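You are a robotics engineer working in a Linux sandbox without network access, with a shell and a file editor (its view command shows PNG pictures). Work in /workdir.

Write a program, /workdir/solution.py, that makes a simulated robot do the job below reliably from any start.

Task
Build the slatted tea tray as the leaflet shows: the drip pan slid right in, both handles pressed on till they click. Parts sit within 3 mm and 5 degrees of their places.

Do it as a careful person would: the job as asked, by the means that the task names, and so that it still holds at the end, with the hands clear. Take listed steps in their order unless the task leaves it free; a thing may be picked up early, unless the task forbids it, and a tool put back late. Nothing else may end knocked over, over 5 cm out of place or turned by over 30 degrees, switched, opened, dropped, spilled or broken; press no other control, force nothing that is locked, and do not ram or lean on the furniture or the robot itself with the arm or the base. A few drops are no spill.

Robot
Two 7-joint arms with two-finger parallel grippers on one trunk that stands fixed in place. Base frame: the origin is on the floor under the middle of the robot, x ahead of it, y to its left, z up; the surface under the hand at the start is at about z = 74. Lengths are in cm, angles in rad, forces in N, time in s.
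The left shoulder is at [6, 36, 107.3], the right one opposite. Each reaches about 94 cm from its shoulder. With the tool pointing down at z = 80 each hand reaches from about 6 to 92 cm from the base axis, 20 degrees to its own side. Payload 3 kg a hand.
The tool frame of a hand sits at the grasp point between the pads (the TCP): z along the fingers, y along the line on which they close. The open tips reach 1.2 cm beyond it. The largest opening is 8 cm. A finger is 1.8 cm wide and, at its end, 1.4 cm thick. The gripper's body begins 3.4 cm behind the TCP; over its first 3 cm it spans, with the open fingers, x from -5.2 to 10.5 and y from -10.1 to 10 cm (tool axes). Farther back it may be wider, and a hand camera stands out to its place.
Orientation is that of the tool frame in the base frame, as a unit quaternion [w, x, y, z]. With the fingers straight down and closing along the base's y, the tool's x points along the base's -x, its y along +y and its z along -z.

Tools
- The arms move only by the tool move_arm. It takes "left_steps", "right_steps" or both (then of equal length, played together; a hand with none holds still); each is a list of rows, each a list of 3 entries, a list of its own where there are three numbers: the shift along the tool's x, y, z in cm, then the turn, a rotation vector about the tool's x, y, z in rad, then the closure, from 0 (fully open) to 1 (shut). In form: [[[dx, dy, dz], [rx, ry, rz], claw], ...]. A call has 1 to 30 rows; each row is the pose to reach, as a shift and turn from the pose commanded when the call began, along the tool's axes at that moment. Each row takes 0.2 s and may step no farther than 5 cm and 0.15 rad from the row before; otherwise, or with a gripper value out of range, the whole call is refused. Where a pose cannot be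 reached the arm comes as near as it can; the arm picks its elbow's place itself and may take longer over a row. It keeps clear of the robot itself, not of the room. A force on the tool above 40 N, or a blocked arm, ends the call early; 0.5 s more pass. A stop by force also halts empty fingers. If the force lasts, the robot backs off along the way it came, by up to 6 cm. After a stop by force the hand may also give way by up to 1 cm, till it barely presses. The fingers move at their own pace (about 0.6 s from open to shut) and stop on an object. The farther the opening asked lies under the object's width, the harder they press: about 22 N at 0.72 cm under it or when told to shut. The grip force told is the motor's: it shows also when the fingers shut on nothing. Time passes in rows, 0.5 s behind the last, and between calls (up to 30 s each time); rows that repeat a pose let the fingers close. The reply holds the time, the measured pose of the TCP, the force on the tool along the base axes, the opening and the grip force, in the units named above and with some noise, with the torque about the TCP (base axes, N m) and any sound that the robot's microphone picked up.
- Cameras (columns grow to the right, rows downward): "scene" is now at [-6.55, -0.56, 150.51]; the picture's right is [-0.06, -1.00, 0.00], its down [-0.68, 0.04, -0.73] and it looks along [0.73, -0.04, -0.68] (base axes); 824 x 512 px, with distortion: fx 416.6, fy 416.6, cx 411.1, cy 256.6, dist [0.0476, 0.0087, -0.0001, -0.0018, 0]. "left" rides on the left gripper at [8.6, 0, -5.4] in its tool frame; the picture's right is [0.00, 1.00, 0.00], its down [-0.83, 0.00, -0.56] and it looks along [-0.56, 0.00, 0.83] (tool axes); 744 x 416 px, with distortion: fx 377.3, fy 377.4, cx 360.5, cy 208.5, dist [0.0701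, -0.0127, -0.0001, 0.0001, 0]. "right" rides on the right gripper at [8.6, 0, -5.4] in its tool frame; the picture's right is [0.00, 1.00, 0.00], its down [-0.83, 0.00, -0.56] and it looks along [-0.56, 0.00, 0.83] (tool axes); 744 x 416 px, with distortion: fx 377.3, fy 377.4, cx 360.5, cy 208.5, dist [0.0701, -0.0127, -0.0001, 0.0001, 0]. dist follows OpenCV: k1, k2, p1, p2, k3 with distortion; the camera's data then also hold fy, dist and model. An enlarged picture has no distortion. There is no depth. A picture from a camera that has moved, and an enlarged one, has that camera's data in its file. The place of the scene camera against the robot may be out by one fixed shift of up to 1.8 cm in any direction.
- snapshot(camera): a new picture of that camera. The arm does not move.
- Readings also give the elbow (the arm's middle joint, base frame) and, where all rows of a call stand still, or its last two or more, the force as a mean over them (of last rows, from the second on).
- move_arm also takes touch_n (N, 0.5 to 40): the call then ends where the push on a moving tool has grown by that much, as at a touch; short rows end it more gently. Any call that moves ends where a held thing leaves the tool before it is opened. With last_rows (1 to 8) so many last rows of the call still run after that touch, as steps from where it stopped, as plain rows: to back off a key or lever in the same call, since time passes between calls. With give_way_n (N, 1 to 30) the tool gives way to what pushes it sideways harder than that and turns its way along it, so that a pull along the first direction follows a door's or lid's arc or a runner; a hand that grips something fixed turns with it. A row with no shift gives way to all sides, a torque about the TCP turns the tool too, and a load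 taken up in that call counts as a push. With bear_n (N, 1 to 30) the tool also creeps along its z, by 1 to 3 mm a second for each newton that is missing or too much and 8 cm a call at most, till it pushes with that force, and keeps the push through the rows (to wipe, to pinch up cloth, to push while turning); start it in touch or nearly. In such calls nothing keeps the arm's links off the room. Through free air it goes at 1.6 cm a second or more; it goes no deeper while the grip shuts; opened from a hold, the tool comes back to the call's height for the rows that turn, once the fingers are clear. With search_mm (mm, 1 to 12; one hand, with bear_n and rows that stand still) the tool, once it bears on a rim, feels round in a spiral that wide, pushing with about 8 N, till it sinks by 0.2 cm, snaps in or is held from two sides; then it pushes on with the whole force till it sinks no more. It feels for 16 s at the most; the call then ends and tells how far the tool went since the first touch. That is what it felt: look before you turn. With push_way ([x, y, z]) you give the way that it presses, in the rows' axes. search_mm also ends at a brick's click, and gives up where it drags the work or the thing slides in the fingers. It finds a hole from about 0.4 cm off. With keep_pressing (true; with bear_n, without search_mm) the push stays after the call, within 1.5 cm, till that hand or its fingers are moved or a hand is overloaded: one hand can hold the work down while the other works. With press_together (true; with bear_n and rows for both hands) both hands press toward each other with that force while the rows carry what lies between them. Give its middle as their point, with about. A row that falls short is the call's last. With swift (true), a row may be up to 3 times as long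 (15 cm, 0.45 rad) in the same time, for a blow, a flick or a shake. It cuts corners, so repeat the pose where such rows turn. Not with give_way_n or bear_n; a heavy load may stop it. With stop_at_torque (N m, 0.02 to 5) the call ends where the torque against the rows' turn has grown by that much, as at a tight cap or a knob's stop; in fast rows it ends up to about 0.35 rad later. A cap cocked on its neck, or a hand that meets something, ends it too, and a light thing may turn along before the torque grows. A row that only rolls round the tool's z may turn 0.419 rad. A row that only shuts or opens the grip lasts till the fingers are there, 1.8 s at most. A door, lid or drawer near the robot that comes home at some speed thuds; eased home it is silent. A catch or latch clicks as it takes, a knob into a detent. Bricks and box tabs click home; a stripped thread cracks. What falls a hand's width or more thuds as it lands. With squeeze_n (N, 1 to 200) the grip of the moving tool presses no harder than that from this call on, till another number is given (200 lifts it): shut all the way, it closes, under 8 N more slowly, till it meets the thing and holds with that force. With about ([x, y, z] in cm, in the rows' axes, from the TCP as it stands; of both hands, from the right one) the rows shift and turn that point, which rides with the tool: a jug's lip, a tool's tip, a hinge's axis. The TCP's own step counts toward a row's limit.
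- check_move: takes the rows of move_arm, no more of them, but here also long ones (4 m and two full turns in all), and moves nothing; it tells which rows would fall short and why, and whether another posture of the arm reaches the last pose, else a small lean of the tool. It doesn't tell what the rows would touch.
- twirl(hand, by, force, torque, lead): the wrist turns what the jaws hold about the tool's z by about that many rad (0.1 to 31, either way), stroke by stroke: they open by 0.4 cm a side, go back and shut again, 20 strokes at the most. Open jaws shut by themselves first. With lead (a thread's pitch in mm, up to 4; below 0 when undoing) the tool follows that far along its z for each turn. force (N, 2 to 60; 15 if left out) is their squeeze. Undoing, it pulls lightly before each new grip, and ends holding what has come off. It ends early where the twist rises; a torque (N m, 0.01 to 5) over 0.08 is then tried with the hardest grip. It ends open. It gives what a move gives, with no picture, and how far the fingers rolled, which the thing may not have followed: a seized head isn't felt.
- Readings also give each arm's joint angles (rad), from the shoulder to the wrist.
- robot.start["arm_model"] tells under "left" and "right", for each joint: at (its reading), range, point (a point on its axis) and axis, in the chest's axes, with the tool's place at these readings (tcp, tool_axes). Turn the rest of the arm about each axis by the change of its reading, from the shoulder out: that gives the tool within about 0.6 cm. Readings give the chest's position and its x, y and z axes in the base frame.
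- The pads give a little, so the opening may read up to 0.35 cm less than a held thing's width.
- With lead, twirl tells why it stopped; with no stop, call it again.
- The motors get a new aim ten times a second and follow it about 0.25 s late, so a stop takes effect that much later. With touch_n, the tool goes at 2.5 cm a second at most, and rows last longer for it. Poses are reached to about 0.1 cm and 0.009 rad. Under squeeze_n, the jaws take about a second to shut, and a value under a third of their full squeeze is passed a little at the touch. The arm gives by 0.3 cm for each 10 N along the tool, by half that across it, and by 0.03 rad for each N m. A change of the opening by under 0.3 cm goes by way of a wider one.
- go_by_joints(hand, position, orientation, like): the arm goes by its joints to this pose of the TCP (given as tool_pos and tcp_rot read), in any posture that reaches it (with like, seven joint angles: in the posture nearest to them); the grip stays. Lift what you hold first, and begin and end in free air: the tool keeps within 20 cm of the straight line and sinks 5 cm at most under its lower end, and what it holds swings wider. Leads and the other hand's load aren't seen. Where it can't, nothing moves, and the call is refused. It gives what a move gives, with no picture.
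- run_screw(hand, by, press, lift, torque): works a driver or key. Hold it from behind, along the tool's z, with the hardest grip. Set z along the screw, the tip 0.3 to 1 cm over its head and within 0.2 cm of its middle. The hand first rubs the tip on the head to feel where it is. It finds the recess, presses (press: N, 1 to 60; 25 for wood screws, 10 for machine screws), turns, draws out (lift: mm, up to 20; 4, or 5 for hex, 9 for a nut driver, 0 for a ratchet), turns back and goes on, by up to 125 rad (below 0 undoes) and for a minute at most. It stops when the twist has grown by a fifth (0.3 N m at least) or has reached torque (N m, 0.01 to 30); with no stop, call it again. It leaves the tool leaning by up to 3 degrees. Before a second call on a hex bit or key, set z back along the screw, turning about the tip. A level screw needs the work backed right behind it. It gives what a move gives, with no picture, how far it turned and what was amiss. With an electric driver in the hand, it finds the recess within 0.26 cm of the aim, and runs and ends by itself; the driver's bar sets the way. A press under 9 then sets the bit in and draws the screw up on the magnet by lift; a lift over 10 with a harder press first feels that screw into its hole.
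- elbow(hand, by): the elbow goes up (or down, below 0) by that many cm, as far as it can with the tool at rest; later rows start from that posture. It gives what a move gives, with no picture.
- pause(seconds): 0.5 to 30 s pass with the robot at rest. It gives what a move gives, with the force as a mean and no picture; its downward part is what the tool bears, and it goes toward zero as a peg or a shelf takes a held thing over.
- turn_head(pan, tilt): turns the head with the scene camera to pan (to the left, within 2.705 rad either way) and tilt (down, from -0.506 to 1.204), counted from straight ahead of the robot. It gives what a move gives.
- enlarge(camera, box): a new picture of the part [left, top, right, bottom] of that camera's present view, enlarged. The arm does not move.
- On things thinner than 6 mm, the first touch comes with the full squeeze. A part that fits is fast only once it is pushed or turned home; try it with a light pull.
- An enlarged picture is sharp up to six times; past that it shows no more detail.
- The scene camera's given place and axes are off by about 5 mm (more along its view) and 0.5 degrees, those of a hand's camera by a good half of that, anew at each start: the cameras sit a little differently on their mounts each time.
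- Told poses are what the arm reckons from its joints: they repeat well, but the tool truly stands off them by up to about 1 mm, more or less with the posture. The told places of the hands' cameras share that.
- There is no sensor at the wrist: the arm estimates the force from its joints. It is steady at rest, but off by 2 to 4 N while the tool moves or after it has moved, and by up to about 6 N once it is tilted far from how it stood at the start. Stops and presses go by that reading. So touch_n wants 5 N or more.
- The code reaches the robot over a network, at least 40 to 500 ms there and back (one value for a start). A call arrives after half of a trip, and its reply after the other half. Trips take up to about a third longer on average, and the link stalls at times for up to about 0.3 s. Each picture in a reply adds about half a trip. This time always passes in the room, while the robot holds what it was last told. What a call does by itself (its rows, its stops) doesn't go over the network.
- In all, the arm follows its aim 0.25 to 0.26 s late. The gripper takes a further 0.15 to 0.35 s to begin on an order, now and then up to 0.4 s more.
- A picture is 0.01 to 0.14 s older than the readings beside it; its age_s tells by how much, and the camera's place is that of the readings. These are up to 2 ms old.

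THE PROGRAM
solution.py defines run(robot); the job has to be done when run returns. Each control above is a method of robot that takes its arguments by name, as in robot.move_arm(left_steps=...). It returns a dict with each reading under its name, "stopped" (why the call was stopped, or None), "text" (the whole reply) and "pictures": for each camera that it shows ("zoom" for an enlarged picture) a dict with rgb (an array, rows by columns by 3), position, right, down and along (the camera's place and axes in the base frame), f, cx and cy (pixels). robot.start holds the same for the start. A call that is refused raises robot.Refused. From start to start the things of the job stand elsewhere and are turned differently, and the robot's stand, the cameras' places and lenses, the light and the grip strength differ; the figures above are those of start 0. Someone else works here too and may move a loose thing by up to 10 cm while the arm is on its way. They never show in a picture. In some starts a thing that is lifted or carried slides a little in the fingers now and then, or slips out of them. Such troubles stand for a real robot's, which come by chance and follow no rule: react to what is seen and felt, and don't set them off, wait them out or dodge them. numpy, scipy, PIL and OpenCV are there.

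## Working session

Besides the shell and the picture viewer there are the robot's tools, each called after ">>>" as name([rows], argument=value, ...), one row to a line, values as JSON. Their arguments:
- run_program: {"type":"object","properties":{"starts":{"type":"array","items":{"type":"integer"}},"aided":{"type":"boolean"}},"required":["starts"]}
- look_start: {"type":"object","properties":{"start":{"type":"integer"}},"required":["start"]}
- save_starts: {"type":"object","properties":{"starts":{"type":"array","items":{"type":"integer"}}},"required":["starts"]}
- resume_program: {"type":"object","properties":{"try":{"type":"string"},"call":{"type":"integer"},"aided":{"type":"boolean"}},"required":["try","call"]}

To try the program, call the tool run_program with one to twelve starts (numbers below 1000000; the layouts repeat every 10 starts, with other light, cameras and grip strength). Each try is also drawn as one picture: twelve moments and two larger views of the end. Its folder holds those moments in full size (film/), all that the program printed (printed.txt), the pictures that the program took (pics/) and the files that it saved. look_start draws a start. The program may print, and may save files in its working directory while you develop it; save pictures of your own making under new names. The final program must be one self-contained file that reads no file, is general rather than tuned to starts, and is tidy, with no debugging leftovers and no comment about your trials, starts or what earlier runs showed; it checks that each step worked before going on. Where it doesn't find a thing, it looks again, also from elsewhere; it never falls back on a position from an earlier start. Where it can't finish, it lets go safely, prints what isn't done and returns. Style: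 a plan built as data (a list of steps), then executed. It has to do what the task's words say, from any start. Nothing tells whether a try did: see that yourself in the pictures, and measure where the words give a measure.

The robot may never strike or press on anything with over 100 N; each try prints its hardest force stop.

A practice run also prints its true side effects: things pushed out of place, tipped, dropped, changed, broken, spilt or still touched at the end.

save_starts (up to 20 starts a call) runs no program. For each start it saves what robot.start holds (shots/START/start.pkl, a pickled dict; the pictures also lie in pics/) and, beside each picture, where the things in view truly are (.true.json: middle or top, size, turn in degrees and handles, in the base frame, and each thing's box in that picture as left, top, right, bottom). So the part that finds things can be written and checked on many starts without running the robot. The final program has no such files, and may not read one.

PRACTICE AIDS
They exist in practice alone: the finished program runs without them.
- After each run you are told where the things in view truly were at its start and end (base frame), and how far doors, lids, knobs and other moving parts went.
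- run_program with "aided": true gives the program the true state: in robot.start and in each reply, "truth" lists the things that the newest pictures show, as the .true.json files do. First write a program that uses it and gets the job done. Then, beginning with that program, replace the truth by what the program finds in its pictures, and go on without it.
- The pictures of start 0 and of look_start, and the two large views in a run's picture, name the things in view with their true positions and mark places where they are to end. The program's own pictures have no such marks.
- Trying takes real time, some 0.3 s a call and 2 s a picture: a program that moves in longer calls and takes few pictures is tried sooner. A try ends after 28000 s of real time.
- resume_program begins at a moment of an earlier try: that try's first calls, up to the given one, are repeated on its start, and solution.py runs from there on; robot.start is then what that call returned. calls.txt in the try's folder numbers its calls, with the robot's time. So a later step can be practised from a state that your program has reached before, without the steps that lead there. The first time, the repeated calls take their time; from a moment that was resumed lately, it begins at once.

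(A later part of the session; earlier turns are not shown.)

```bash
cd /workdir; cat src/c_arms.py src/d_table.py
```

```text
# ---------------------------------------------------------------- the arms
# A hand's pose has its origin at the TCP, z up the fingers and y along the line on which they
# close; its camera rides on the -x side.

TOOL = np.diag([-1.0, 1.0, -1.0, 1.0])
TIP, WIDEST, TRAVEL_HEIGHT = 1.2, 8.0, 13.0


class Trouble(Exception):
    """Something did not go as it should, so the step has to be looked at afresh."""


def hand_boxes(opening):
    """The two fingers, which thicken toward their roots, and last the gripper's body."""
    fingers = [box(-0.95, 0.95, s * opening / 2, s * (opening / 2 + thick), low, high)
               for s in (-1, 1) for thick, low, high in ((1.4, -TIP, 0.8), (1.8, 0.8, 2.0), (2.6, 2.0, 3.4))]
    return np.array([*fingers, box(-10.5, 5.2, -10.1, 10.1, 3.4, 6.4)])


@functools.lru_cache
def hand_points(opening):
    """Points under the hand, and up the two sides of its body that overhang when it leans."""
    blocks = hand_boxes(opening)
    sides = itertools.product(blocks[-1, :, X], np.linspace(*blocks[-1, :, Y], 15), (4.9, 6.4, 7.9))
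    return np.concatenate([*(underside(block, 0.9) for block in blocks), list(sides)])


class Link:
    """The robot, with its latest readings and how often a snap fit was heard to take and to come loose."""

    def __init__(self, robot):
        self.robot, self.readings, self.snaps, self.pops = robot, dict(robot.start), 0, 0

    def call(self, control, **arguments):
        try:
            reply = getattr(self.robot, control)(**arguments)
        except self.robot.Refused as refusal:
            raise Trouble(f"{control} was refused: {refusal}") from refusal
        self.readings.update(reply)
        heard = str(reply.get("heard"))
        self.snaps += heard.count("snap")
        self.pops += heard.count("pop")
        return reply


class Arm:
    SPAN = 71.9                 # from shoulder to wrist, stretched out
    WRIST = 20.7, 8.8           # the wrist lies so far up the hand, and so far in toward the shoulder
    TWIST = -105.0, 190.0       # how far the hand turns from pointing outward
    RESTING = [0.0, -0.38, 0.0, 2.09, 0.0, 1.43, 0.0]
    ELBOW_OUT = [0.11, 0.38, 0.08, 2.03, -0.04, 0.74, 0.21]
    ELBOW_IN = [0.75, 0.45, -0.59, 2.02, 0.35, 0.77, -0.05]

    def __init__(self, link, side, posture):
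        self.link, self.side, self.posture = link, side, posture
        self.outer = 1 if side == "left" else -1
        self.shoulder = np.array([6.0, 36.0 * self.outer, link.readings["chest position"][Z]])
        self.ready = rigid(65.0, 25.0 * self.outer, 96.0)
        self.resting, self.claw, self.held_width = False, 0.0, None
        self.mount, self.white = np.eye(4), None
        self.door = -50.0           # how far to the right the hand may go
        self.aim = self.pose        # the commanded pose, from which the rows count

    def reading(self, name):
        return self.link.readings[f"{self.side}_{name}"]

    @property
    def pose(self):
        tool = rigid(*self.reading("tool_pos"))
        tool[:3, :3] = Rotation.from_quat(np.roll(self.reading("tcp_rot"), -1)).as_matrix()
        return tool @ TOOL

    @property
    def width(self):
        return self.reading("gripper_width")

    # -- what it can reach; these take one pose or a stack of them

    def outward(self, poses):
        way = (poses[..., :3, 3] - self.shoulder) * (1, 1, 0)
        return way / np.linalg.norm(way, axis=-1, keepdims=True)

    def bearing(self, poses):
        way = self.outward(poses)
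        return np.degrees(np.arctan2(way[..., Y], way[..., X]))

    def twist(self, poses):
        middle = np.mean(self.TWIST)
        return wrap(self.outer * (self.bearing(poses) - heading(poses)) - middle) + middle

    def slack(self, poses):
        """By how much the arm could stretch farther."""
        up = poses[..., :3, 2]
        way = poses[..., :3, 3] + self.WRIST[0] * up - self.shoulder
        along = (way * up).sum(-1)
        return self.SPAN - np.hypot(along, np.sqrt((way ** 2).sum(-1) - along ** 2) - self.WRIST[1])

    def leeway(self, poses):
        """How much farther right the hand could go: there the elbow nears the open door, and the hand the wall."""
        return poses[..., Y, 3] - self.door - 0.03 * np.maximum(self.twist(poses), 0.0)

    def manages(self, poses, slack=0.8):
        twist, leans_back = self.twist(poses), (poses[..., :3, 2] * self.outward(poses)).sum(-1)
        return ((self.slack(poses) > slack) & (twist > self.TWIST[0]) & (twist < self.TWIST[1])
                & (leans_back < 0.2) & (self.leeway(poses) > 0))

    def within_reach(self, pose, slack=0.6):
        pose = rigid(y=max(0.0, -1.5 - self.leeway(pose))) @ pose
        return rigid(*(1.05 * min(0.0, self.slack(pose) - slack) * self.outward(pose))) @ pose

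    # -- moving

    def line(self, start, goal, pace=4.0, pivot=np.eye(4), bow=0.0):
        """Poses from start to goal, one a row: the pivot goes straight, or bows toward the robot."""
        first, last = (numbers(pose @ pivot) for pose in (start, goal))
        last[YAW] = first[YAW] + (self.bearing(goal) - self.bearing(start)
                                  - self.outer * (self.twist(goal) - self.twist(start)))
        turns = np.abs(last - first)[ROLL:].sum() / min(7.5, 3.0 + 1.5 * pace)
        rows = int(max((np.linalg.norm((last - first)[:ROLL]) + 3 * bow) / pace, turns)) + 1
        way = np.linspace(first, last, rows + 1)
        way[:, X] -= bow * np.sin(np.linspace(0, np.pi, rows + 1))
        return [self.within_reach(rigid(*values) @ inv(pivot), 0.2) for values in way[1:]]

    def play(self, poses, **options):
        """Go through the poses; tells why the arm was stopped, if it was."""
        for first in range(0, len(poses), 26):
            steps = [TOOL @ inv(self.aim) @ pose @ TOOL for pose in poses[first:first + 26]]
            rows = [[step[:3, 3].tolist(), Rotation.from_matrix(step[:3, :3]).as_rotvec().tolist(), self.claw]
                    for step in steps]
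            stopped = self.link.call("move_arm", **{f"{self.side}_steps": rows}, **options)["stopped"]
            goal = poses[first + len(rows) - 1]
            miss = numbers(inv(goal) @ self.pose)
            self.aim = self.pose if stopped or "bear_n" in options else goal @ rigid(*(0.3 * miss))
            if self.held_width and self.width < self.held_width - min(0.5, self.held_width / 2):
                self.held_width = None
                raise Trouble("the part slipped out of the fingers")
            if stopped:
                return stopped
        return None

    def feel(self, *goals, pace=0.5, **options):
        """Go through the goals in straight lines; tells why the arm was stopped, if it was."""
        stops = [self.aim, *goals]
        return self.play([pose for a, b in zip(stops, goals) for pose in self.line(a, b, pace)], **options)

    def move(self, *goals, pace=4.0, **options):
        self.arrive(goals[-1], self.feel(*goals, pace=pace, **options))

    def arrive(self, goal, stopped):
        miss = inv(goal) @ self.pose
        if stopped or np.linalg.norm(miss[:3, 3]) > 1.0 or Rotation.from_matrix(miss[:3, :3]).magnitude() > 0.07:
            raise Trouble(f"the {self.side} hand did not get there ({stopped or 'it fell short'})")

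    def set_opening(self, opening):
        """The fingers go to this opening with the next rows."""
        self.claw, self.held_width = float(1.0 - opening / WIDEST), None

    def open(self, opening):
        self.set_opening(opening)
        self.play([self.aim])

    def shut_on(self, width, doubt=0.0):
        self.open(0.0)
        if not max(width - 0.3, width / 2) - doubt < self.width < width + 0.08 + doubt:
            raise Trouble(f"the fingers shut to {self.width:.2f} cm on what should be {width:.1f} cm wide")
        self.held_width = self.width

    def _swing(self, goal, posture):
        turn = np.roll(Rotation.from_matrix((goal @ TOOL)[:3, :3]).as_quat(), 1)
        reply = self.link.call("go_by_joints", hand=self.side, position=goal[:3, 3].tolist(),
                               orientation=turn.tolist(), like=posture)
        self.aim = self.pose if reply["stopped"] else goal
        self.arrive(goal, reply["stopped"])

    def travel(self, goal, height):
        """Take the empty hand to the goal by way of that height."""
        if self.resting:
            self._swing(self.ready, self.posture)
            self.resting = False
        ways = [at_height(pose, height) for pose in (self.aim, goal) if pose[Z, 3] < height - 0.5]
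        self.move(*ways, goal)

    def rest(self, height):
        """Draw the hand back, out of the scene camera's way."""
        if not self.resting:
            if self.pose[Z, 3] < self.ready[Z, 3] + 2.0:
                self.travel(self.ready, height)
            self._swing(rigid(50.0, 37.0 * self.outer, 122.0), self.RESTING)
            self.resting = True

    def look(self):
        picture = self.link.call("snapshot", camera=self.side)["pictures"][self.side]
        view = View(picture, self.mount, white=self.white, fingers=[(self.pose, hand_boxes(self.width)[:-1])])
        self.white = view.white
        return view


# ---------------------------------------------------------------- where to grip and where to put things

@dataclass(eq=False)
class Grip:
    """A way to hold a part: the hand's pose in the part's axes, as it comes to it and as it holds it."""
    taking: np.ndarray
    held: np.ndarray
    width: float
    opening: float
    cost: float


def grips_at(spot, width, opening, cost=0.0, pitches=(0,), rolls=(0,)):
    """Grips with the fingertips at the spot, either way round, upright or leaning."""
    return [Grip(spot @ rigid(yaw=yaw, pitch=pitch, roll=roll) @ rigid(z=TIP),
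                 spot @ rigid(yaw=yaw, pitch=pitch) @ rigid(z=TIP),
                 width, opening, cost + abs(pitch) / 20 + abs(roll) / 15)
            for yaw in (0, 180) for pitch in pitches for roll in rolls]


def bar_grips(tips, width, offsets=(), pitches=(0,), cost=0.0, rolls=(0, -9, 9)):
    return [grip for x in (0.0, *offsets, *np.negative(offsets))
            for grip in grips_at(rigid(x=x, z=tips), width, 2.6, cost + abs(x) / 5, pitches, rolls)]


PAN_SEAT = rigid(y=-8.6, z=FLOOR_TOP)
PAN_START = rigid(y=-16.6) @ PAN_SEAT
KNOB_SIDE, SLAT_TIPS, FRAME_TOLL = 2.2, 1.15, 1.2
LEANS = 0, -10, 10, -18, 18, 26, 33
STROKE = 7.5            # how far the fingertips go in a push
PANEL_GRIPS = [grip for x in (-KNOB_SIDE, KNOB_SIDE) for grip in grips_at(rigid(x=x, z=0.6), 1.2, 2.6)]
PINCHES = [grip for x in (-KNOB_SIDE, KNOB_SIDE) for grip in grips_at(rigid(x, -8.0, 1.9), 2.4, 4.2)]
BACK_WALL, FRONT_WALL = (grips_at(rigid(y=y, z=3.25), 1.2, 3.2) for y in (7.4, -7.4))
FITTING_GRIPS = {
    "pan": [grip for grip in PANEL_GRIPS if inv(grip.held)[X, 3] < 0],
    "bearer": bar_grips(0.65, 1.3),
    "dark slat": bar_grips(SLAT_TIPS, 1.3, rolls=(0,)),
    "pale slat": bar_grips(SLAT_TIPS, 1.3, rolls=(0,)),
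    "handle": bar_grips(1.7, 1.4),
}
SLAT_GRIPS = (bar_grips(0.35, 1.3, (2.0,), cost=-0.2) + bar_grips(0.7, 1.3, (2.0, 4.0, 5.5), LEANS)
              + bar_grips(0.95, 1.3, (2.0, 4.0, 5.5), cost=1.5))
SHIFTING_GRIPS = {
    "pan": PANEL_GRIPS + [grip for spot in (rigid(y=15.15), rigid(7.8, 6.0, yaw=90), rigid(-7.8, 6.0, yaw=90))
                          for grip in grips_at(raised(spot, 0.45), 0.3, 2.4, 1.0)],
    "bearer": bar_grips(0.65, 1.3, (2.8, 5.6), LEANS) + bar_grips(1.0, 1.3, (2.8, 5.6), cost=1.5),
    "dark slat": SLAT_GRIPS,
    "pale slat": SLAT_GRIPS,
    "handle": bar_grips(1.7, 1.4, (), LEANS),
}


@functools.cache
def shifting_grips(kind, roll):
    """Grips for moving a part; of those for a tipped part, the first is the one for rolling it back."""
    if not roll:
        return SHIFTING_GRIPS[kind]
    (_, near, _), (end, far, _) = around(SHAPES[kind].rolled(roll).coloured[:1 if kind == "handle" else None])
    places, play = ((0.0,), 0.7) if kind == "handle" else ((1.1 - end, -2.8, 0.0, 2.8, end - 1.1), 1.1)
    grips = [grip for x in places
             for grip in grips_at(rigid(x, (near + far) / 2, 0.45), far - near, far - near + play, 0.5, LEANS)]
    if kind == "handle":
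        grips.insert(0, grips_at(rigid(0.0, (near + far) / 2, 0.55, yaw=90), 2 * end, WIDEST, pitches=(-20,))[0])
    grips[0].cost = 0.0
    return grips


def stray_grips(part, heights, dice):
    """Wide grips for a part whose pose is known only roughly; the dice keep a failed one from being tried for ever."""
    if part.kind == "pan":
        return [grip for x in (-KNOB_SIDE, KNOB_SIDE) for grip in grips_at(rigid(x=x, z=1.0), 1.2, 3.2)]
    bar = part.shape.coloured[0]
    slant, reach = numbers(part.pose)[PITCH], 0.0 if part.kind == "handle" else bar[1, X] - 1.2
    return [grip for x in np.unique(np.linspace(-reach, reach, 9))
            for z, opening, roll in itertools.product(heights, (3.6, 2.7), (0, -15, 15))
            for grip in grips_at(rigid(x, bar[:, Y].mean(), bar[0, Z] + z), 1.7, opening,
                                 abs(x) / 3 + 4 * z + 3.6 - opening + dice.uniform(0.0, 0.8),
                                 {0, -18, 18, slant / 2, -slant / 2}, (roll,))]


@dataclass
class Move:
    """One part carried from where it lies to a new place on the table."""
    part: Part
    goal: np.ndarray
    arm: Arm = None
    grip: Grip = None
    cost: float = np.inf


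class Table:
    """What lies where, as last seen."""

    def __init__(self, ground, top, leaflet, frame, fitted, loose):
        self.ground, self.top, self.leaflet = ground, top, ndimage.binary_dilation(leaflet, iterations=9)
        self.frame, self.fitted, self.loose = frame, fitted, loose
        self.front = np.median(ground.x[top.argmax(0), 0][top.any(0)])
        self.unknown = ground.other_wood([frame, *fitted, *loose]) & ndimage.binary_erosion(top, iterations=4)
        self.inland = ndimage.distance_transform_edt(top) * ground.STEP
        self._heights = {}

    def update(self, frame, fitted):
        """Take note of a part that has been fitted since the table was seen."""
        self.frame, self.fitted, self._heights = frame, fitted, {}

    def heights(self, without=None):
        """A map of the z that a hand has to stay above, were that part not there."""
        if without not in self._heights:
            gone = [without, *(self.fitted if without is self.frame else ())]
            card = 2.5 * ndimage.distance_transform_edt(self.leaflet) * self.ground.STEP
            heights = self.ground.level + card - 40.0 * (self.ground.x < self.front - 0.7)
            for part in (part for part in [self.frame, *self.fitted, *self.loose] if part not in gone):
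                for block in part.shape.boxes:
                    points = carry(part.pose, corners(block + [[-0.25, -0.25, 0], [0.25, 0.25, 0]]))
                    heights = np.maximum(heights, points[:, Z].max() * self.ground.cells(hull(points)))
            self._heights[without] = heights
        return self._heights[without]

    def clearance(self, points, without=None):
        return (points[..., Z] - self.ground.under(self.heights(without), points)).min(-1)

    def has_room(self, hands, opening, part=None):
        return self.clearance(carry(hands, hand_points(opening)), part) > 0.15

    def usable(self, arm, part, grips):
        """The grips by which the arm can take the part as it lies, best first."""
        hands = ((grip, part.pose @ grip.taking) for grip in sorted(grips, key=lambda grip: grip.cost))
        return [grip for grip, hand in hands if arm.manages(hand) and self.has_room(hand, grip.opening, part)]

    def within_grasp(self, part, arms):
        return any(self.usable(arm, part, shifting_grips(part.kind, part.roll)) for arm in arms)

    def handy(self, arm, part, roll, goals):
        """At which of the goals the arm could grip the part for what comes next, if it lay there with that roll."""
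        handy = np.zeros(len(goals), bool)
        for grip in shifting_grips(part.kind, roll) if roll else FITTING_GRIPS[part.kind]:
            if not grip.cost:
                managed = arm.manages(goals @ grip.held, 2.2) & ~handy
                handy[managed] = self.has_room(goals[managed] @ grip.held, grip.opening + 1.0, part)
        return handy

    def places(self, step, turn, x=None):
        """Poses all over the part of the table that the hands reach."""
        x, y, yaw = np.mgrid[x or slice(55, 86, step), -52:30:step, 0:360:turn].reshape(3, -1)
        return stack_of(np.c_[x, y, np.full(len(x), self.ground.level), 0 * x, 0 * x, yaw])

    def over(self, low, high, step):
        """Points in a box over the table at which a stray part could be."""
        points = np.mgrid[tuple(slice(a, b, step) for a, b in zip(low, high))].reshape(3, -1).T
        return points[self.ground.under(self.top & ~self.leaflet, points)]

    def gaps(self, part, keep_free=False):
        """A map of how far the nearest other thing is."""
        taken = (self.heights(part) > self.ground.level) | self.unknown | keep_free
        return ndimage.distance_transform_edt(~taken) * self.ground.STEP

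    def best_move(self, part, goals, costs, arms, grips):
        """The cheapest way to take the part to one of the goals with one grip."""
        best, order = Move(part, None), np.argsort(costs)
        goals, costs = goals[order], costs[order]
        for arm in arms:
            for grip in self.usable(arm, part, grips):
                hands = goals[costs + grip.cost < best.cost] @ grip.held
                body = carry(hands, corners(hand_boxes(0.0)[-1]))
                managed = np.flatnonzero(arm.manages(hands, 1.2) & (self.clearance(body, part) > 0))
                batches = (managed[first:first + 300] for first in range(0, len(managed), 300))
                roomy = (k for batch in batches for k in batch[self.has_room(hands[batch], grip.opening, part)])
                for k in itertools.islice(roomy, 1):
                    best = Move(part, goals[k], arm, grip, costs[k] + grip.cost)
        return best

    def quarter_turn(self, part, arm):
        """A move that rolls a tipped part back till it falls onto its next face, and the part as it will then lie.

        The hand ends with its wrist on the inner side, which keeps the elbow in. With a bar it ends level, so beyond
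        the table's front edge; a handle is held by its ends. Loose parts may have to make way.
        """
        after, grips = Part(part.kind, None, part.roll - 90), shifting_grips(part.kind, part.roll)
        if part.kind == "handle":
            short, grips, inland, sideways = 40.0 if after.roll else 10.0, grips[:1], (6.0, 16.0, 2.0), 0.8
        else:
            short, inland, sideways = 12.0, (3.0, 6.1, 0.5), -0.1
        places = self.places(2.0, 10.0, slice(self.front + inland[0], self.front + inland[1], inland[2]))
        places = places[(np.abs(places[:, Y, 3] + 4.0) < 13.0) & (places[:, Y, Y] * arm.outer < -sideways)]
        points = carry(places, underside(after.shape.bounds, 1.5))
        gap = self.ground.under(self.gaps(part), points).min(1)
        lift = 0.12 + after.shape.bounds[1, Y] * np.sin(np.radians(short))
        rolling = rigid(z=lift, roll=short) @ after.shape.upright @ inv(part.shape.upright)
        costs = (0.6 * np.maximum(3.0 - gap, 0) + 4.0 * (gap < 1.0) + 0.05 * np.abs(places[:, Y, 3] + 4.0)
                 + 1.5 * np.maximum(self.front + 4.5 - places[:, X, 3], 0.0)
                 + 2.0 * ~self.handy(arm, part, after.roll, places))
        fits = ~self.ground.under(self.ground.cells(self.frame.outline(1.5)), points).any(1)
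        move = self.best_move(part, places[fits] @ rolling, costs[fits], [arm], grips)
        return move, move.grip and after.at(move.goal @ inv(rolling))

    def pushes(self, part, arms, dice):
        """Ways to push the part toward open ground within reach, each with its cost.

        A way is an arm and the poses from which and to which its shut fingers go: behind the part, or behind the
        near wall of a hollow one.
        """
        middle, size = part.shape.body.mean(0), np.ptp(part.shape.body, axis=0)
        body = underside(hand_boxes(0.0)[-1], 0.9)
        asides, pitches, yaws = np.transpose(list(itertools.product(
            (0.0, -0.33, 0.33, -0.42, 0.42), (0, -15, 26, 38, 48), range(0, 360, 15))))
        hollow = part.kind == "pan" or part is self.frame and len(self.fitted) < 2
        tips = 3.8 if part is self.frame else 0.5
        fixed = self.leaflet | self.ground.cells(self.frame.outline(-0.3)) & (part is not self.frame)
        for (axis, other), sign in itertools.product(((X, Y), (Y, X)), (1, -1)):
            way = sign * part.pose[:3, axis]
            poses = np.array([rigid(*(share * STROKE * way)) @ part.pose for share in (0.3, 0.6, 0.9)])
            swept = carry(poses, underside(part.shape.body, 1.0))
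            if self.ground.under(self.inland, carry(poses[-1], [middle])) < 4.0:
                continue
            topples = part.kind == "handle" and not part.roll and axis == Y
            cost = (20.0 * self.ground.under(fixed, swept).mean() + 3.0 * topples
                    + 0.5 * max(0.0, 5.0 - self.ground.under(self.gaps(part), swept[-1]).min())
                    + 0.5 * max(0.0, 6.0 - max(arm.slack(poses[-1]) for arm in arms)))
            spots = np.zeros((len(yaws), 6))
            spots[:, other] = middle[other] + asides * max(size[other], 2.7)
            spots[:, axis] = middle[axis] + sign * (size[axis] / 2 - 3.3 if hollow else -size[axis] / 2 - 2.0)
            spots[:, Z], spots[:, PITCH], spots[:, YAW] = tips + np.sin(np.radians(np.abs(pitches))), pitches, yaws
            starts = part.pose @ stack_of(spots) @ rigid(z=TIP)
            hands = np.array([rigid(*(share * STROKE * way)) @ starts for share in (0.0, 0.5, 1.0)])
            luck = dice.uniform(0.0, 1.0) + dice.uniform(0.0, 0.5, len(yaws))
            costs = cost + np.abs(asides) + np.abs(pitches) / 40 + luck
            for arm in arms:
                roomy = (k for k in sorted(np.flatnonzero(arm.manages(hands, 0.3).all(0)), key=lambda k: costs[k])
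                         if self.has_room(hands[:, k], 0.0, part).all() and self.clearance(carry(starts[k], body)) > 0)
                for k in itertools.islice(roomy, 1):
                    yield costs[k], (arm, hands[0, k], hands[-1, k])

    def free_place(self, part, arms, keep_free=False, grips=None):
        """A move of the part to free ground, if possible where the first of the arms can grip it for fitting."""
        gaps, goals = self.gaps(part, keep_free), self.places(1.5, 15.0)
        goals = goals[(self.ground.under(np.minimum(gaps, self.inland), goals[:, :3, 3]) > 2.4)
                      & ((apart(goals, part.pose) > 2.0) | (turn_between(goals, part.pose) > 20.0))]
        points = carry(goals, underside(part.shape.bounds, 1.5))
        gap, edge = (self.ground.under(cells, points).min(1) for cells in (gaps, self.inland))
        fits = (gap > 1.2) & (edge > 1.0)
        goals, gap, edge = goals[fits], gap[fits], edge[fits]
        awkward = ~self.handy(arms[0], part, part.roll, goals)
        costs = (0.02 * apart(goals, part.pose) + 0.004 * turn_between(goals, part.pose) + by_the_door(goals)
                 + 0.6 * np.maximum(3.8 - gap, 0) + 0.3 * np.maximum(4.0 - edge, 0)
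                 + awkward * (5.0 + 0.2 * np.maximum(5.0 - arms[0].slack(goals), 0)))
        return self.best_move(part, goals, costs, arms, grips or shifting_grips(part.kind, part.roll))

    def frame_site(self, arms, grips, room, costs_at):
        """Where the frame should stand: its move there, and the loose parts that it would meet or hem in.

        room: boxes in the frame's axes that have to be free; costs_at(poses, strict) rates each
        pose for the work that is to be done there.
        """
        marks = np.zeros(self.top.shape, int)
        for bit, part in enumerate(self.loose):
            marks |= self.ground.cells(part.outline()) * (1 << bit)
        sound = ndimage.binary_erosion(self.top, iterations=8) & ~self.leaflet
        pan = sum(1 << bit for bit, part in enumerate(self.loose) if part.kind == "pan")
        movable = [part for part in self.loose if self.within_grasp(part, arms)]
        tolls = [1.5 if part in movable else 20.0 for part in self.loose]

        def rate(poses, strict):
            costs = costs_at(poses, strict)
            poses, costs = poses[np.isfinite(costs)], costs[np.isfinite(costs)]
            grown = 0.8 * strict * np.array([[-1, -1, 0], [1, 1, 0]])
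            under = [carry(poses, underside(block + grown, 1.2)) for block in room]
            met = [np.bitwise_or.reduce(self.ground.under(marks, points), axis=1) for points in under]
            costs = costs + np.where(self.ground.under(sound, under[0]).all(1) & (met[0] & pan == 0), 0, np.inf)
            met = np.bitwise_or.reduce(met) & ~pan
            blockers = met[:, None] >> np.arange(len(self.loose)) & 1
            return poses, costs + blockers @ tolls, blockers

        _, staying, blockers = rate(self.frame.pose[None], False)
        move = Move(self.frame, self.frame.pose, cost=min(staying, default=np.inf))
        if grips and move.cost > FRAME_TOLL:
            poses, costs, in_the_way = rate(self.places(1.5, 10.0), True)
            costs += FRAME_TOLL + 0.01 * apart(poses, self.frame.pose) + 0.002 * turn_between(poses, self.frame.pose)
            other = self.best_move(self.frame, poses, costs, arms[:1], grips)
            if other.cost < move.cost:
                move, blockers = other, in_the_way[(poses == other.goal).all((1, 2))]
        blockers = [part for row in blockers[:1] for part, met in zip(self.loose, row) if met]
        if move.grip and not blockers:
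            after = copy.copy(self)
            after.update(Part("frame", raised(move.goal, 0.5)), [])
            blockers = [part for part in movable if not after.within_grasp(part, arms)]
        return move, blockers


def by_the_door(hands):
    """A cost for work far to the right, where the forearm comes close to the door post."""
    return 0.15 * np.maximum(-38.0 - hands[..., Y, 3], 0.0)
```

```bash
cd /workdir; sed -n 1,380p src/e_job.py
```

```text
# ---------------------------------------------------------------- the job

FRAME_ROOM = box(-11.3, 11.3, -8.7, 8.7, 0, 0)
FINGER_ROOM = box(-13.6, 13.6, -13.0, 11.0, 0, 0)
PAN_ROOM = box(-9.4, 9.4, -28.5, -8.0, 0, 0)
DOOR_MARGIN = 13.7      # how far the hands keep from the table's right end
ATTEMPTS = 9


@dataclass(eq=False)
class Step:
    name: str
    kind: str
    seat: np.ndarray        # the part's place, in the frame's axes
    method: object


class Job:
    def __init__(self, robot, plan):
        self.link, self.plan, self.done = Link(robot), plan, []
        self.right, self.left = Arm(self.link, "right", Arm.ELBOW_IN), Arm(self.link, "left", Arm.ELBOW_OUT)
        self.arms = [self.right, self.left]
        self.level, self.scene_shift = 74.0, None
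        self.frame = self.table = self.top = self.leaflet = self.zoom = None
        self.load = self.doubted = self.checked = None
        self.tipped = []        # parts of which a hand's camera has shown the face that they lie on
        self.stroke = 2.3       # across a leaning slat; each time the other way
        self.dice = np.random.default_rng(0)

    @property
    def pending(self):
        return [step for step in self.plan if step not in self.done]

    @property
    def fitted(self):
        return [Part(step.kind, self.frame.pose @ step.seat) for step in self.done]

    def travel(self, arm, goal):
        for other in self.arms:
            if other is not arm:
                other.rest(self.level + TRAVEL_HEIGHT)
        arm.travel(goal, self.level + TRAVEL_HEIGHT)

    # -- looking

    def scene(self, pan=-0.13):
        """The whole table, seen by the head camera with the arms out of the way."""
        for arm in self.arms:
            arm.rest(self.level + TRAVEL_HEIGHT)
        if self.zoom is None:
            self.link.call("turn_head", pan=pan, tilt=0.72)
            wide = View(self.link.call("snapshot", camera="scene")["pictures"]["scene"])
            spots = wide.pixels(corners(box(50, 104, -62, 38, self.level, self.level)))
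            self.zoom = np.r_[spots.min(0).clip(0), np.minimum(spots.max(0), wide.size - 1)].astype(int).tolist()
        picture = self.link.call("enlarge", camera="scene", box=self.zoom)["pictures"]["zoom"]
        return Ground(View(picture, shift=self.scene_shift or (0.0, 0.0, 0.0)), self.level)

    def viewpoint(self, arm, target, twist, distance):
        """A pose from which the arm's camera looks at the target."""
        yaw = arm.bearing(target) - arm.outer * twist
        aim = rigid(*target[:3, 3], yaw=yaw) @ rigid(8.6 - 0.56 * distance, 0, 0.83 * distance - 5.4)
        return arm.within_reach(aim, 2.5)

    def look_at(self, arm, target, twist, distance):
        self.travel(arm, self.viewpoint(arm, target, twist, distance))
        return arm.look()

    def find_frame(self, ground):
        """The frame as the head camera shows it, or else as the hand cameras do from high up."""
        elsewhere = (Ground(self.look_at(arm, rigid(78.0, 18.0 * arm.outer, self.level), 0.0, 42.0), self.level)
                     for arm in self.arms)
        for ground in itertools.chain([ground], elsewhere):
            fits = [either_way(ground.view, Part("frame", pose), 3.0, rise=2.5) for pose in guess_frame(ground)]
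            for frame, like in sorted(fits, key=lambda fit: -fit[1].score):
                if like.fit > 0.55:
                    return frame.at(at_height(frame.pose, self.level))
        raise Trouble("the frame is not to be seen")

    def get_bearings(self):
        """Find the frame, and learn from it the table's height and how the cameras sit."""
        ground, arm = self.scene(), self.right
        rough = self.find_frame(ground)
        views = [self.look_at(arm, raised(rough.pose, 3.0), 0.0, 30.0)]
        frame, like = either_way(views[0], rough, 4.0, rise=1.0)
        if like.fit < 0.5:
            raise Trouble("the frame is no longer where it was")
        self.level = self.touch_frame(frame.at(at_height(frame.pose, self.level)))
        arm.set_opening(WIDEST)
        across = wrap(2 * (arm.twist(frame.pose) + 90.0)) / 2
        views += [self.look_at(arm, raised(frame.pose, 3.0), twist, 25.0) for twist in (-80.0, across, 80.0, 160.0)]
        frame = slot_side([ground.view, *views], frame)
        self.frame = frame = self.learn_mount(arm, views, frame.at(at_height(frame.pose, self.level)))
        self.learn_mount(self.left, [self.look_at(self.left, raised(frame.pose, 3.0), twist, 28.0)
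                                     for twist in (-70.0, 0.0, 70.0)], frame)
        ground = self.scene()
        rough, like = fit_lying(ground.view, frame, 4.0, turn=3.0, rise=3.0)
        shifted = rigid(*(frame.pose - rough.pose)[:3, 3]) @ ground.view.pose
        if like.fit < 0.55 or np.linalg.norm(frame.pose - rough.pose) > 4.0:
            raise Trouble("the head camera and the hand camera do not agree")
        values = adjust([ground.view], frame.shape, lambda view, v: inv(rigid(*v) @ shifted) @ frame.pose,
                        [1.5, 1.0, 1.5], reaches=(5, 4, 3, 2, 2))
        self.scene_shift = tuple(values + (shifted - ground.view.told)[:3, 3])

    @staticmethod
    def learn_mount(arm, views, frame):
        mount, frame = calibrate(views, frame)
        for view in views:
            view.pose = view.told @ mount
        likes = [likeness(view, frame.shape, frame.pose) for view in views]
        if any(like.count > 200 and like.edges < 0.55 for like in likes):
            raise Trouble(f"the {arm.side} camera's views of the frame do not agree")
        arm.mount = mount
        return frame

    def touch_frame(self, frame):
        """The table's height, felt with the fingertips on the nearest wall of the frame."""
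        arm = self.right
        spots = [frame.pose @ rigid(x, y, WALL_TOP + TIP, yaw=yaw) for x in (-6.0, 0.0, 6.0) for y in (-7.4, 7.4)
                 for yaw in (0, 180)]
        spots += [frame.pose @ rigid(x, y, WALL_TOP + TIP, yaw=yaw) for x in (-9.9, 9.9) for y in (-6.6, 6.6)
                  for yaw in (90, 270)]
        spot = max(spots, key=lambda pose: min(arm.slack(pose), 4.0) - 0.01 * abs(arm.twist(pose)))
        height = self.tap(spot, 6.0, 1.0) if arm.manages(spot) else spot[Z, 3]
        if height is None:
            raise Trouble("the fingertips did not meet the frame")
        return height - TIP - WALL_TOP

    def tap(self, spot, force, depth):
        """Bring the shut fingertips down on a spot; gives the TCP's height where they met that force, if they did."""
        arm = self.right
        arm.set_opening(0.0)
        self.travel(arm, raised(spot, 1.6))
        height = arm.pose[Z, 3] if arm.feel(raised(spot, -depth), pace=0.15, touch_n=force) else None
        arm.move(raised(spot, 3.0))
        return height

    def locate_frame(self, view, within, extra=()):
        blockers = [*extra, *(part.solid() for part in self.fitted)]
        frame, like = fit_lying(view, self.frame, within, blockers, turn=3.0 * within)
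        if like.edges < 0.55:
            raise Trouble("the frame is not where it was")
        self.frame = frame

    def survey(self):
        """See afresh where the frame and the loose parts lie."""
        ground = self.scene()
        try:
            self.locate_frame(ground.view, 1.5)
        except Trouble:
            pose = self.find_frame(ground).pose
            self.frame = Part("frame", pose @ rigid(yaw=180 * (turn_between(pose, self.frame.pose) > 90)))
            self.locate_frame(ground.view, 2.0)
        loose = find_loose(ground, collections.Counter(step.kind for step in self.pending), [self.frame, *self.fitted])
        loose = [next((known for known in self.tipped if known.resembles(part, 2.5)), part) for part in loose
                 if not (self.doubted and self.doubted.resembles(part, 1.5))]
        self.tipped, self.doubted = [part for part in loose if part in self.tipped], None
        if self.top is None:
            self.top, self.leaflet = ground.top_and_leaflet([self.frame, *loose])
            self.right.door = self.left.door = ground.y[self.top].min() + DOOR_MARGIN
        self.table = Table(ground, self.top, self.leaflet, self.frame, self.fitted, loose)

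    def missing(self):
        """The kinds of the parts that are neither fitted nor seen on the table."""
        return collections.Counter(s.kind for s in self.pending) - collections.Counter(p.kind for p in self.table.loose)

    # -- picking up and putting down

    def pick(self, arm, part, grip):
        """Take the part after a last look at it."""
        self.approach(arm, part, grip)
        self.doubted = part
        others = [other.solid() for other in [self.frame, *self.fitted] if part.kind != "frame"]
        seen, like = any_side_up(arm.look(), part, others)
        self.tipped = [known for known in self.tipped if known is not part]
        if like.fit < (0.5 if part.kind == "frame" or seen.roll else 0.6):
            raise Trouble(f"the {part.kind} is no longer where it was")
        turn = turn_between(seen.pose, part.pose)
        if turn > 90 and seen.shape.period == 180:
            seen, turn = seen.at(seen.pose @ rigid(yaw=180)), 180 - turn
        if seen.roll != part.roll or turn > 90:
            self.tipped, self.doubted = [seen, *self.tipped], None
            raise Trouble(f"the {part.kind} lies on another face than it seemed to")
        self.grasp(arm, seen, grip)
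        self.load = Move(part, seen.pose, arm, grip)

    def approach(self, arm, part, grip):
        arm.set_opening(grip.opening)
        self.travel(arm, arm.within_reach(raised(part.pose @ grip.taking, 7.5)))

    def grasp(self, arm, part, grip, doubt=0.0):
        goal = part.pose @ grip.taking
        arm.move(raised(goal, 2.6))
        arm.move(goal, pace=0.6, touch_n=10.0)
        arm.shut_on(grip.width, doubt)
        self.load = self.doubted = None

    def convey(self, arm, part, grip, goal):
        """Carry the held part to the goal, no higher than it takes to pass over what lies on the way."""
        start, end = arm.aim, goal @ grip.held
        rise = (end - start)[Z, 3]
        points = np.r_[hand_points(2.0), carry(inv(grip.held), underside(
            part.shape.bounds + [[-0.5, -0.5, 0], [0.5, 0.5, 0]], 0.9))]
        middle, routes = inv(grip.held) @ rigid(*part.shape.bounds.mean(0)), []
        for bow, pivot in itertools.product((0.0, 4.0, 8.0, 12.0), (middle, np.eye(4))):
            way = np.array([start, *arm.line(start, raised(end, -rise), 2.0, pivot, bow)])
            lifts = ndimage.maximum_filter1d(1.2 - self.table.clearance(carry(way, points), part), 3).clip(min(rise, 0))
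            lifts[-1] = max(lifts[-1], rise)
            routes.append((lifts.max() + 0.4 * bow, way, lifts))
        _, way, lifts = min(routes, key=lambda route: route[0])
        rows = np.arange(len(way))
        way = [raised(pose, lift) for pose, lift in zip(way, (lifts - 2.0 * np.abs(rows[:, None] - rows)).max(1))]
        arm.arrive(end, arm.play(arm.line(start, way[0], 1.2) + way[1:] + arm.line(way[-1], end, 1.2)))

    def put_down(self, move, drop=1.0):
        """Carry the held part to its place, lower it by drop, and draw the fingers off it."""
        arm, goal = move.arm, move.goal @ move.grip.held
        self.convey(arm, move.part, move.grip, raised(move.goal, drop))
        arm.feel(goal, pace=0.3, touch_n=10.0)
        arm.open(move.grip.opening)

    def shift(self, move):
        print(f"moving the {move.part.kind} with the {move.arm.side} hand")
        self.pick(move.arm, move.part, move.grip)
        self.put_down(move)
        if move.part.kind == "frame":
            self.frame = Part("frame", move.goal)
        elif move.part.roll:
            self.tipped.append(move.part.at(move.goal))
        self.survey()

    def set_upright(self, move, after):
        if blockers := [part for part in self.table.loose if part is not move.part and after.overlaps(part, 0.6)]:
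            return self.set_aside(blockers, self.table.ground.cells(after.outline(1.5)))
        print(f"rolling the {move.part.kind} back")
        arm = move.arm
        self.pick(arm, move.part, move.grip)
        if after.kind == "handle":
            self.put_down(move, 3.0)
        else:
            self.convey(arm, move.part, move.grip, raised(after.pose, 11.0))
            self.put_down(move, 11.0)
        self.tipped += [after] * (after.roll > 0)
        arm.move(raised(arm.aim @ rigid(z=4.0), -0.8), pace=0.6)
        arm.travel(arm.ready, arm.ready[Z, 3])
        self.survey()

    def let_go(self):
        """Put what is held on the table, or else lower it where it is, and lift the hands clear."""
        for arm in self.arms:
            if arm.held_width and self.load:
                back, self.load = self.load, None
                bulky = back.part.kind in ("frame", "pan")
                fresh = back if bulky else self.table.free_place(back.part, [arm], grips=[back.grip])
                with contextlib.suppress(Trouble):
                    self.put_down(fresh if fresh.grip else back)
                if arm.held_width:
                    arm.feel(at_height(arm.aim, self.level + 2.0), touch_n=8.0)
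            if not arm.resting:
                arm.open(min(arm.width + 0.8, WIDEST))
                arm.feel(arm.aim @ rigid(z=4.0), pace=1.0)

    def push(self, parts):
        """Push one of the parts, which no grip can take as they lie, with the fingertips; or else the frame off it."""
        ways = [way for part in parts for way in self.table.pushes(part, self.arms, self.dice)]
        if not ways and any(part.overlaps(self.frame, 10.0) for part in parts):
            parts, ways = [self.frame], list(self.table.pushes(self.table.frame, self.arms, self.dice))
        if not ways:
            raise Trouble(f"the {parts[0].kind} cannot be moved from where it lies")
        _, (arm, start, end) = min(ways, key=lambda way: way[0])
        print(f"pushing the {parts[0].kind} with the {arm.side} hand")
        arm.set_opening(0.0)
        self.travel(arm, arm.within_reach(raised(start, 4.0)))
        arm.feel(start, pace=0.3, touch_n=6.0)
        arm.feel(at_height(end, arm.aim[Z, 3]), pace=0.6, touch_n=15.0)
        arm.feel(rigid(*(0.08 * (start - end)[:3, 3])) @ arm.aim @ rigid(z=2.5), pace=1.0)
        self.survey()

    def set_aside(self, parts, keep_free=False):
        """Take whichever of the parts is easiest to move to free ground."""
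        move = min((self.table.free_place(part, self.arms, keep_free) for part in parts), key=lambda move: move.cost)
        if move.grip:
            self.shift(move)
        else:
            self.push(parts)

    def fetch(self, kind):
        """A part of this kind that lies upright and handy for the right hand, and the grips for it."""
        for _ in range(8):
            parts = sorted((part for part in self.table.loose if part.kind == kind),
                           key=lambda part: apart(part.pose, self.frame.pose))
            if not parts:
                raise Trouble(f"no {kind} is to be seen")
            for part in (part for part in parts if not part.roll):
                if grips := self.table.usable(self.right, part, FITTING_GRIPS[kind]):
                    return part, grips
            turns = [self.table.quarter_turn(part, self.right) for part in parts if part.roll]
            if turns := [(move, after) for move, after in turns if move.grip]:
                self.set_upright(*min(turns, key=lambda turn: turn[0].cost))
            else:
                self.set_aside(parts)
        raise Trouble(f"no {kind} could be brought within reach")

    def stand_frame(self, room, costs_at):
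        """Bring the frame to where the next work on it can be done, and clear its room."""
        for _ in range(8):
            grips = {0: BACK_WALL + FRONT_WALL, 1: BACK_WALL + PINCHES}.get(len(self.done), [])
            move, blockers = self.table.frame_site(self.arms, grips, room, costs_at)
            if blockers:
                outlines = (hull(carry(move.goal, corners(block))) for block in room)
                self.set_aside(blockers, np.any([self.table.ground.cells(o) for o in outlines], axis=0))
            elif move.grip:
                self.shift(move)
            elif np.isfinite(move.cost):
                return self.recheck()
            else:
                self.push([self.table.frame])
        raise Trouble("the frame could not be brought to its place")

    def sliding_costs(self, poses, strict):
        arm, slack = self.right, 2.5 if strict else 1.2
        pans = [part for part in self.table.loose if part.kind == "pan"]
        grips = [grip for pan in pans for grip in self.table.usable(arm, pan, FITTING_GRIPS["pan"])] or PANEL_GRIPS
        ends = np.array([poses @ PAN_START, poses @ PAN_SEAT])
        fine = np.any([arm.manages(ends @ grip.held, slack).all(0) for grip in grips], axis=0)
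        fine &= self.table.ground.under(self.top, (poses @ PAN_START @ rigid(y=3.0))[:, :3, 3])
        return np.where(fine, by_the_door(poses @ PAN_START), np.inf)

    def laying_costs(self, poses, strict):
        seats = np.array([poses @ step.seat @ rigid(z=2.0) for step in self.plan if step.kind != "pan"])
        slack = self.right.slack(seats).min(0)
        between_hands = 0.3 * np.maximum(poses[:, Y, 3] + 21.0, 0.0)
        knob_too_far = 0.5 * np.maximum(1.5 - self.right.slack(poses @ rigid(y=-14.0, z=2.5)), 0.0)
        costs = by_the_door(seats).max(0) + between_hands + knob_too_far + 0.15 * np.maximum(5.0 - slack, 0.0)
        leeway = np.maximum(*(self.right.leeway(seats @ rigid(yaw=yaw)) for yaw in (0, 180))).min(0)
        return np.where(np.minimum(slack, leeway - 2.0) > (2.5 if strict else 1.2), costs, np.inf)

    # -- fitting

    def bring(self, step, above):
        """Fetch the step's part and hold it at the pose above (in its seat's axes).

        Gives its seat, turned the way that the part is held, and the hand's pose in the part's axes.
        """
        arm = self.right
        part, grips = self.fetch(step.kind)
        ways = [(grip, step.seat @ rigid(yaw=yaw)) for grip in grips
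                for yaw in (0, 180) if yaw == 0 or part.kind != "pan"]
        ways = [(grip, seat) for grip, seat in ways if arm.manages(self.frame.pose @ seat @ above @ grip.held)]
        if not ways:
            raise Trouble(f"the {part.kind} cannot be turned the way that it has to go in")

        def effort(grip, seat):
            taking, fitting = (arm.twist(pose @ grip.held) for pose in (part.pose, self.frame.pose @ seat))
            return grip.cost + 0.003 * abs(taking - 30) + 0.006 * abs(fitting - 20)

        grip, seat = min(ways, key=lambda way: effort(*way))
        self.pick(arm, part, grip)
        self.table.loose.remove(part)
        # A part that is taken with a leaning hand rides up on its lower edge as the fingers square it.
        held = at_height(grip.held, arm.pose[Z, 3] - self.level - abs(arm.pose[Z, Y]) * grip.width / 2)
        if part.kind != "pan" and held[X, X] < 0:
            seat, held = seat @ rigid(yaw=180), rigid(yaw=180) @ held
        goal = self.frame.pose @ seat @ above @ held
        self.convey(arm, part, grip, goal @ rigid(0.8, 0.0, 1.0) @ inv(grip.held))
        views = [arm.look()]
        arm.move(goal)
        views.append(arm.look())
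        slide, merit = fit_held(views, part.shape, arm.pose @ inv(held),
                                part.shape.bounds[1, Z] + TIP - held[Z, 3] - 0.2)
        if merit < 0.6 or (np.abs(slide[[X, Z, PITCH]]) > (1.1, 0.35, 2.5)).any():
            raise Trouble(f"the {part.kind} has slid in the fingers")
        if part.kind != "pan":
            pose = refine(views[-1], part.shape, arm.pose @ inv(held) @ rigid(*slide[:Z], yaw=slide[YAW]),
                          {X: 0.1, Y: 0.1, YAW: 0.3}, reaches=(5, 3, 2))
            self.locate_frame(views[-1], 0.8, [(pose, part.shape.boxes)])
            held = inv(pose) @ arm.pose
        return self.frame.pose @ seat, held
```

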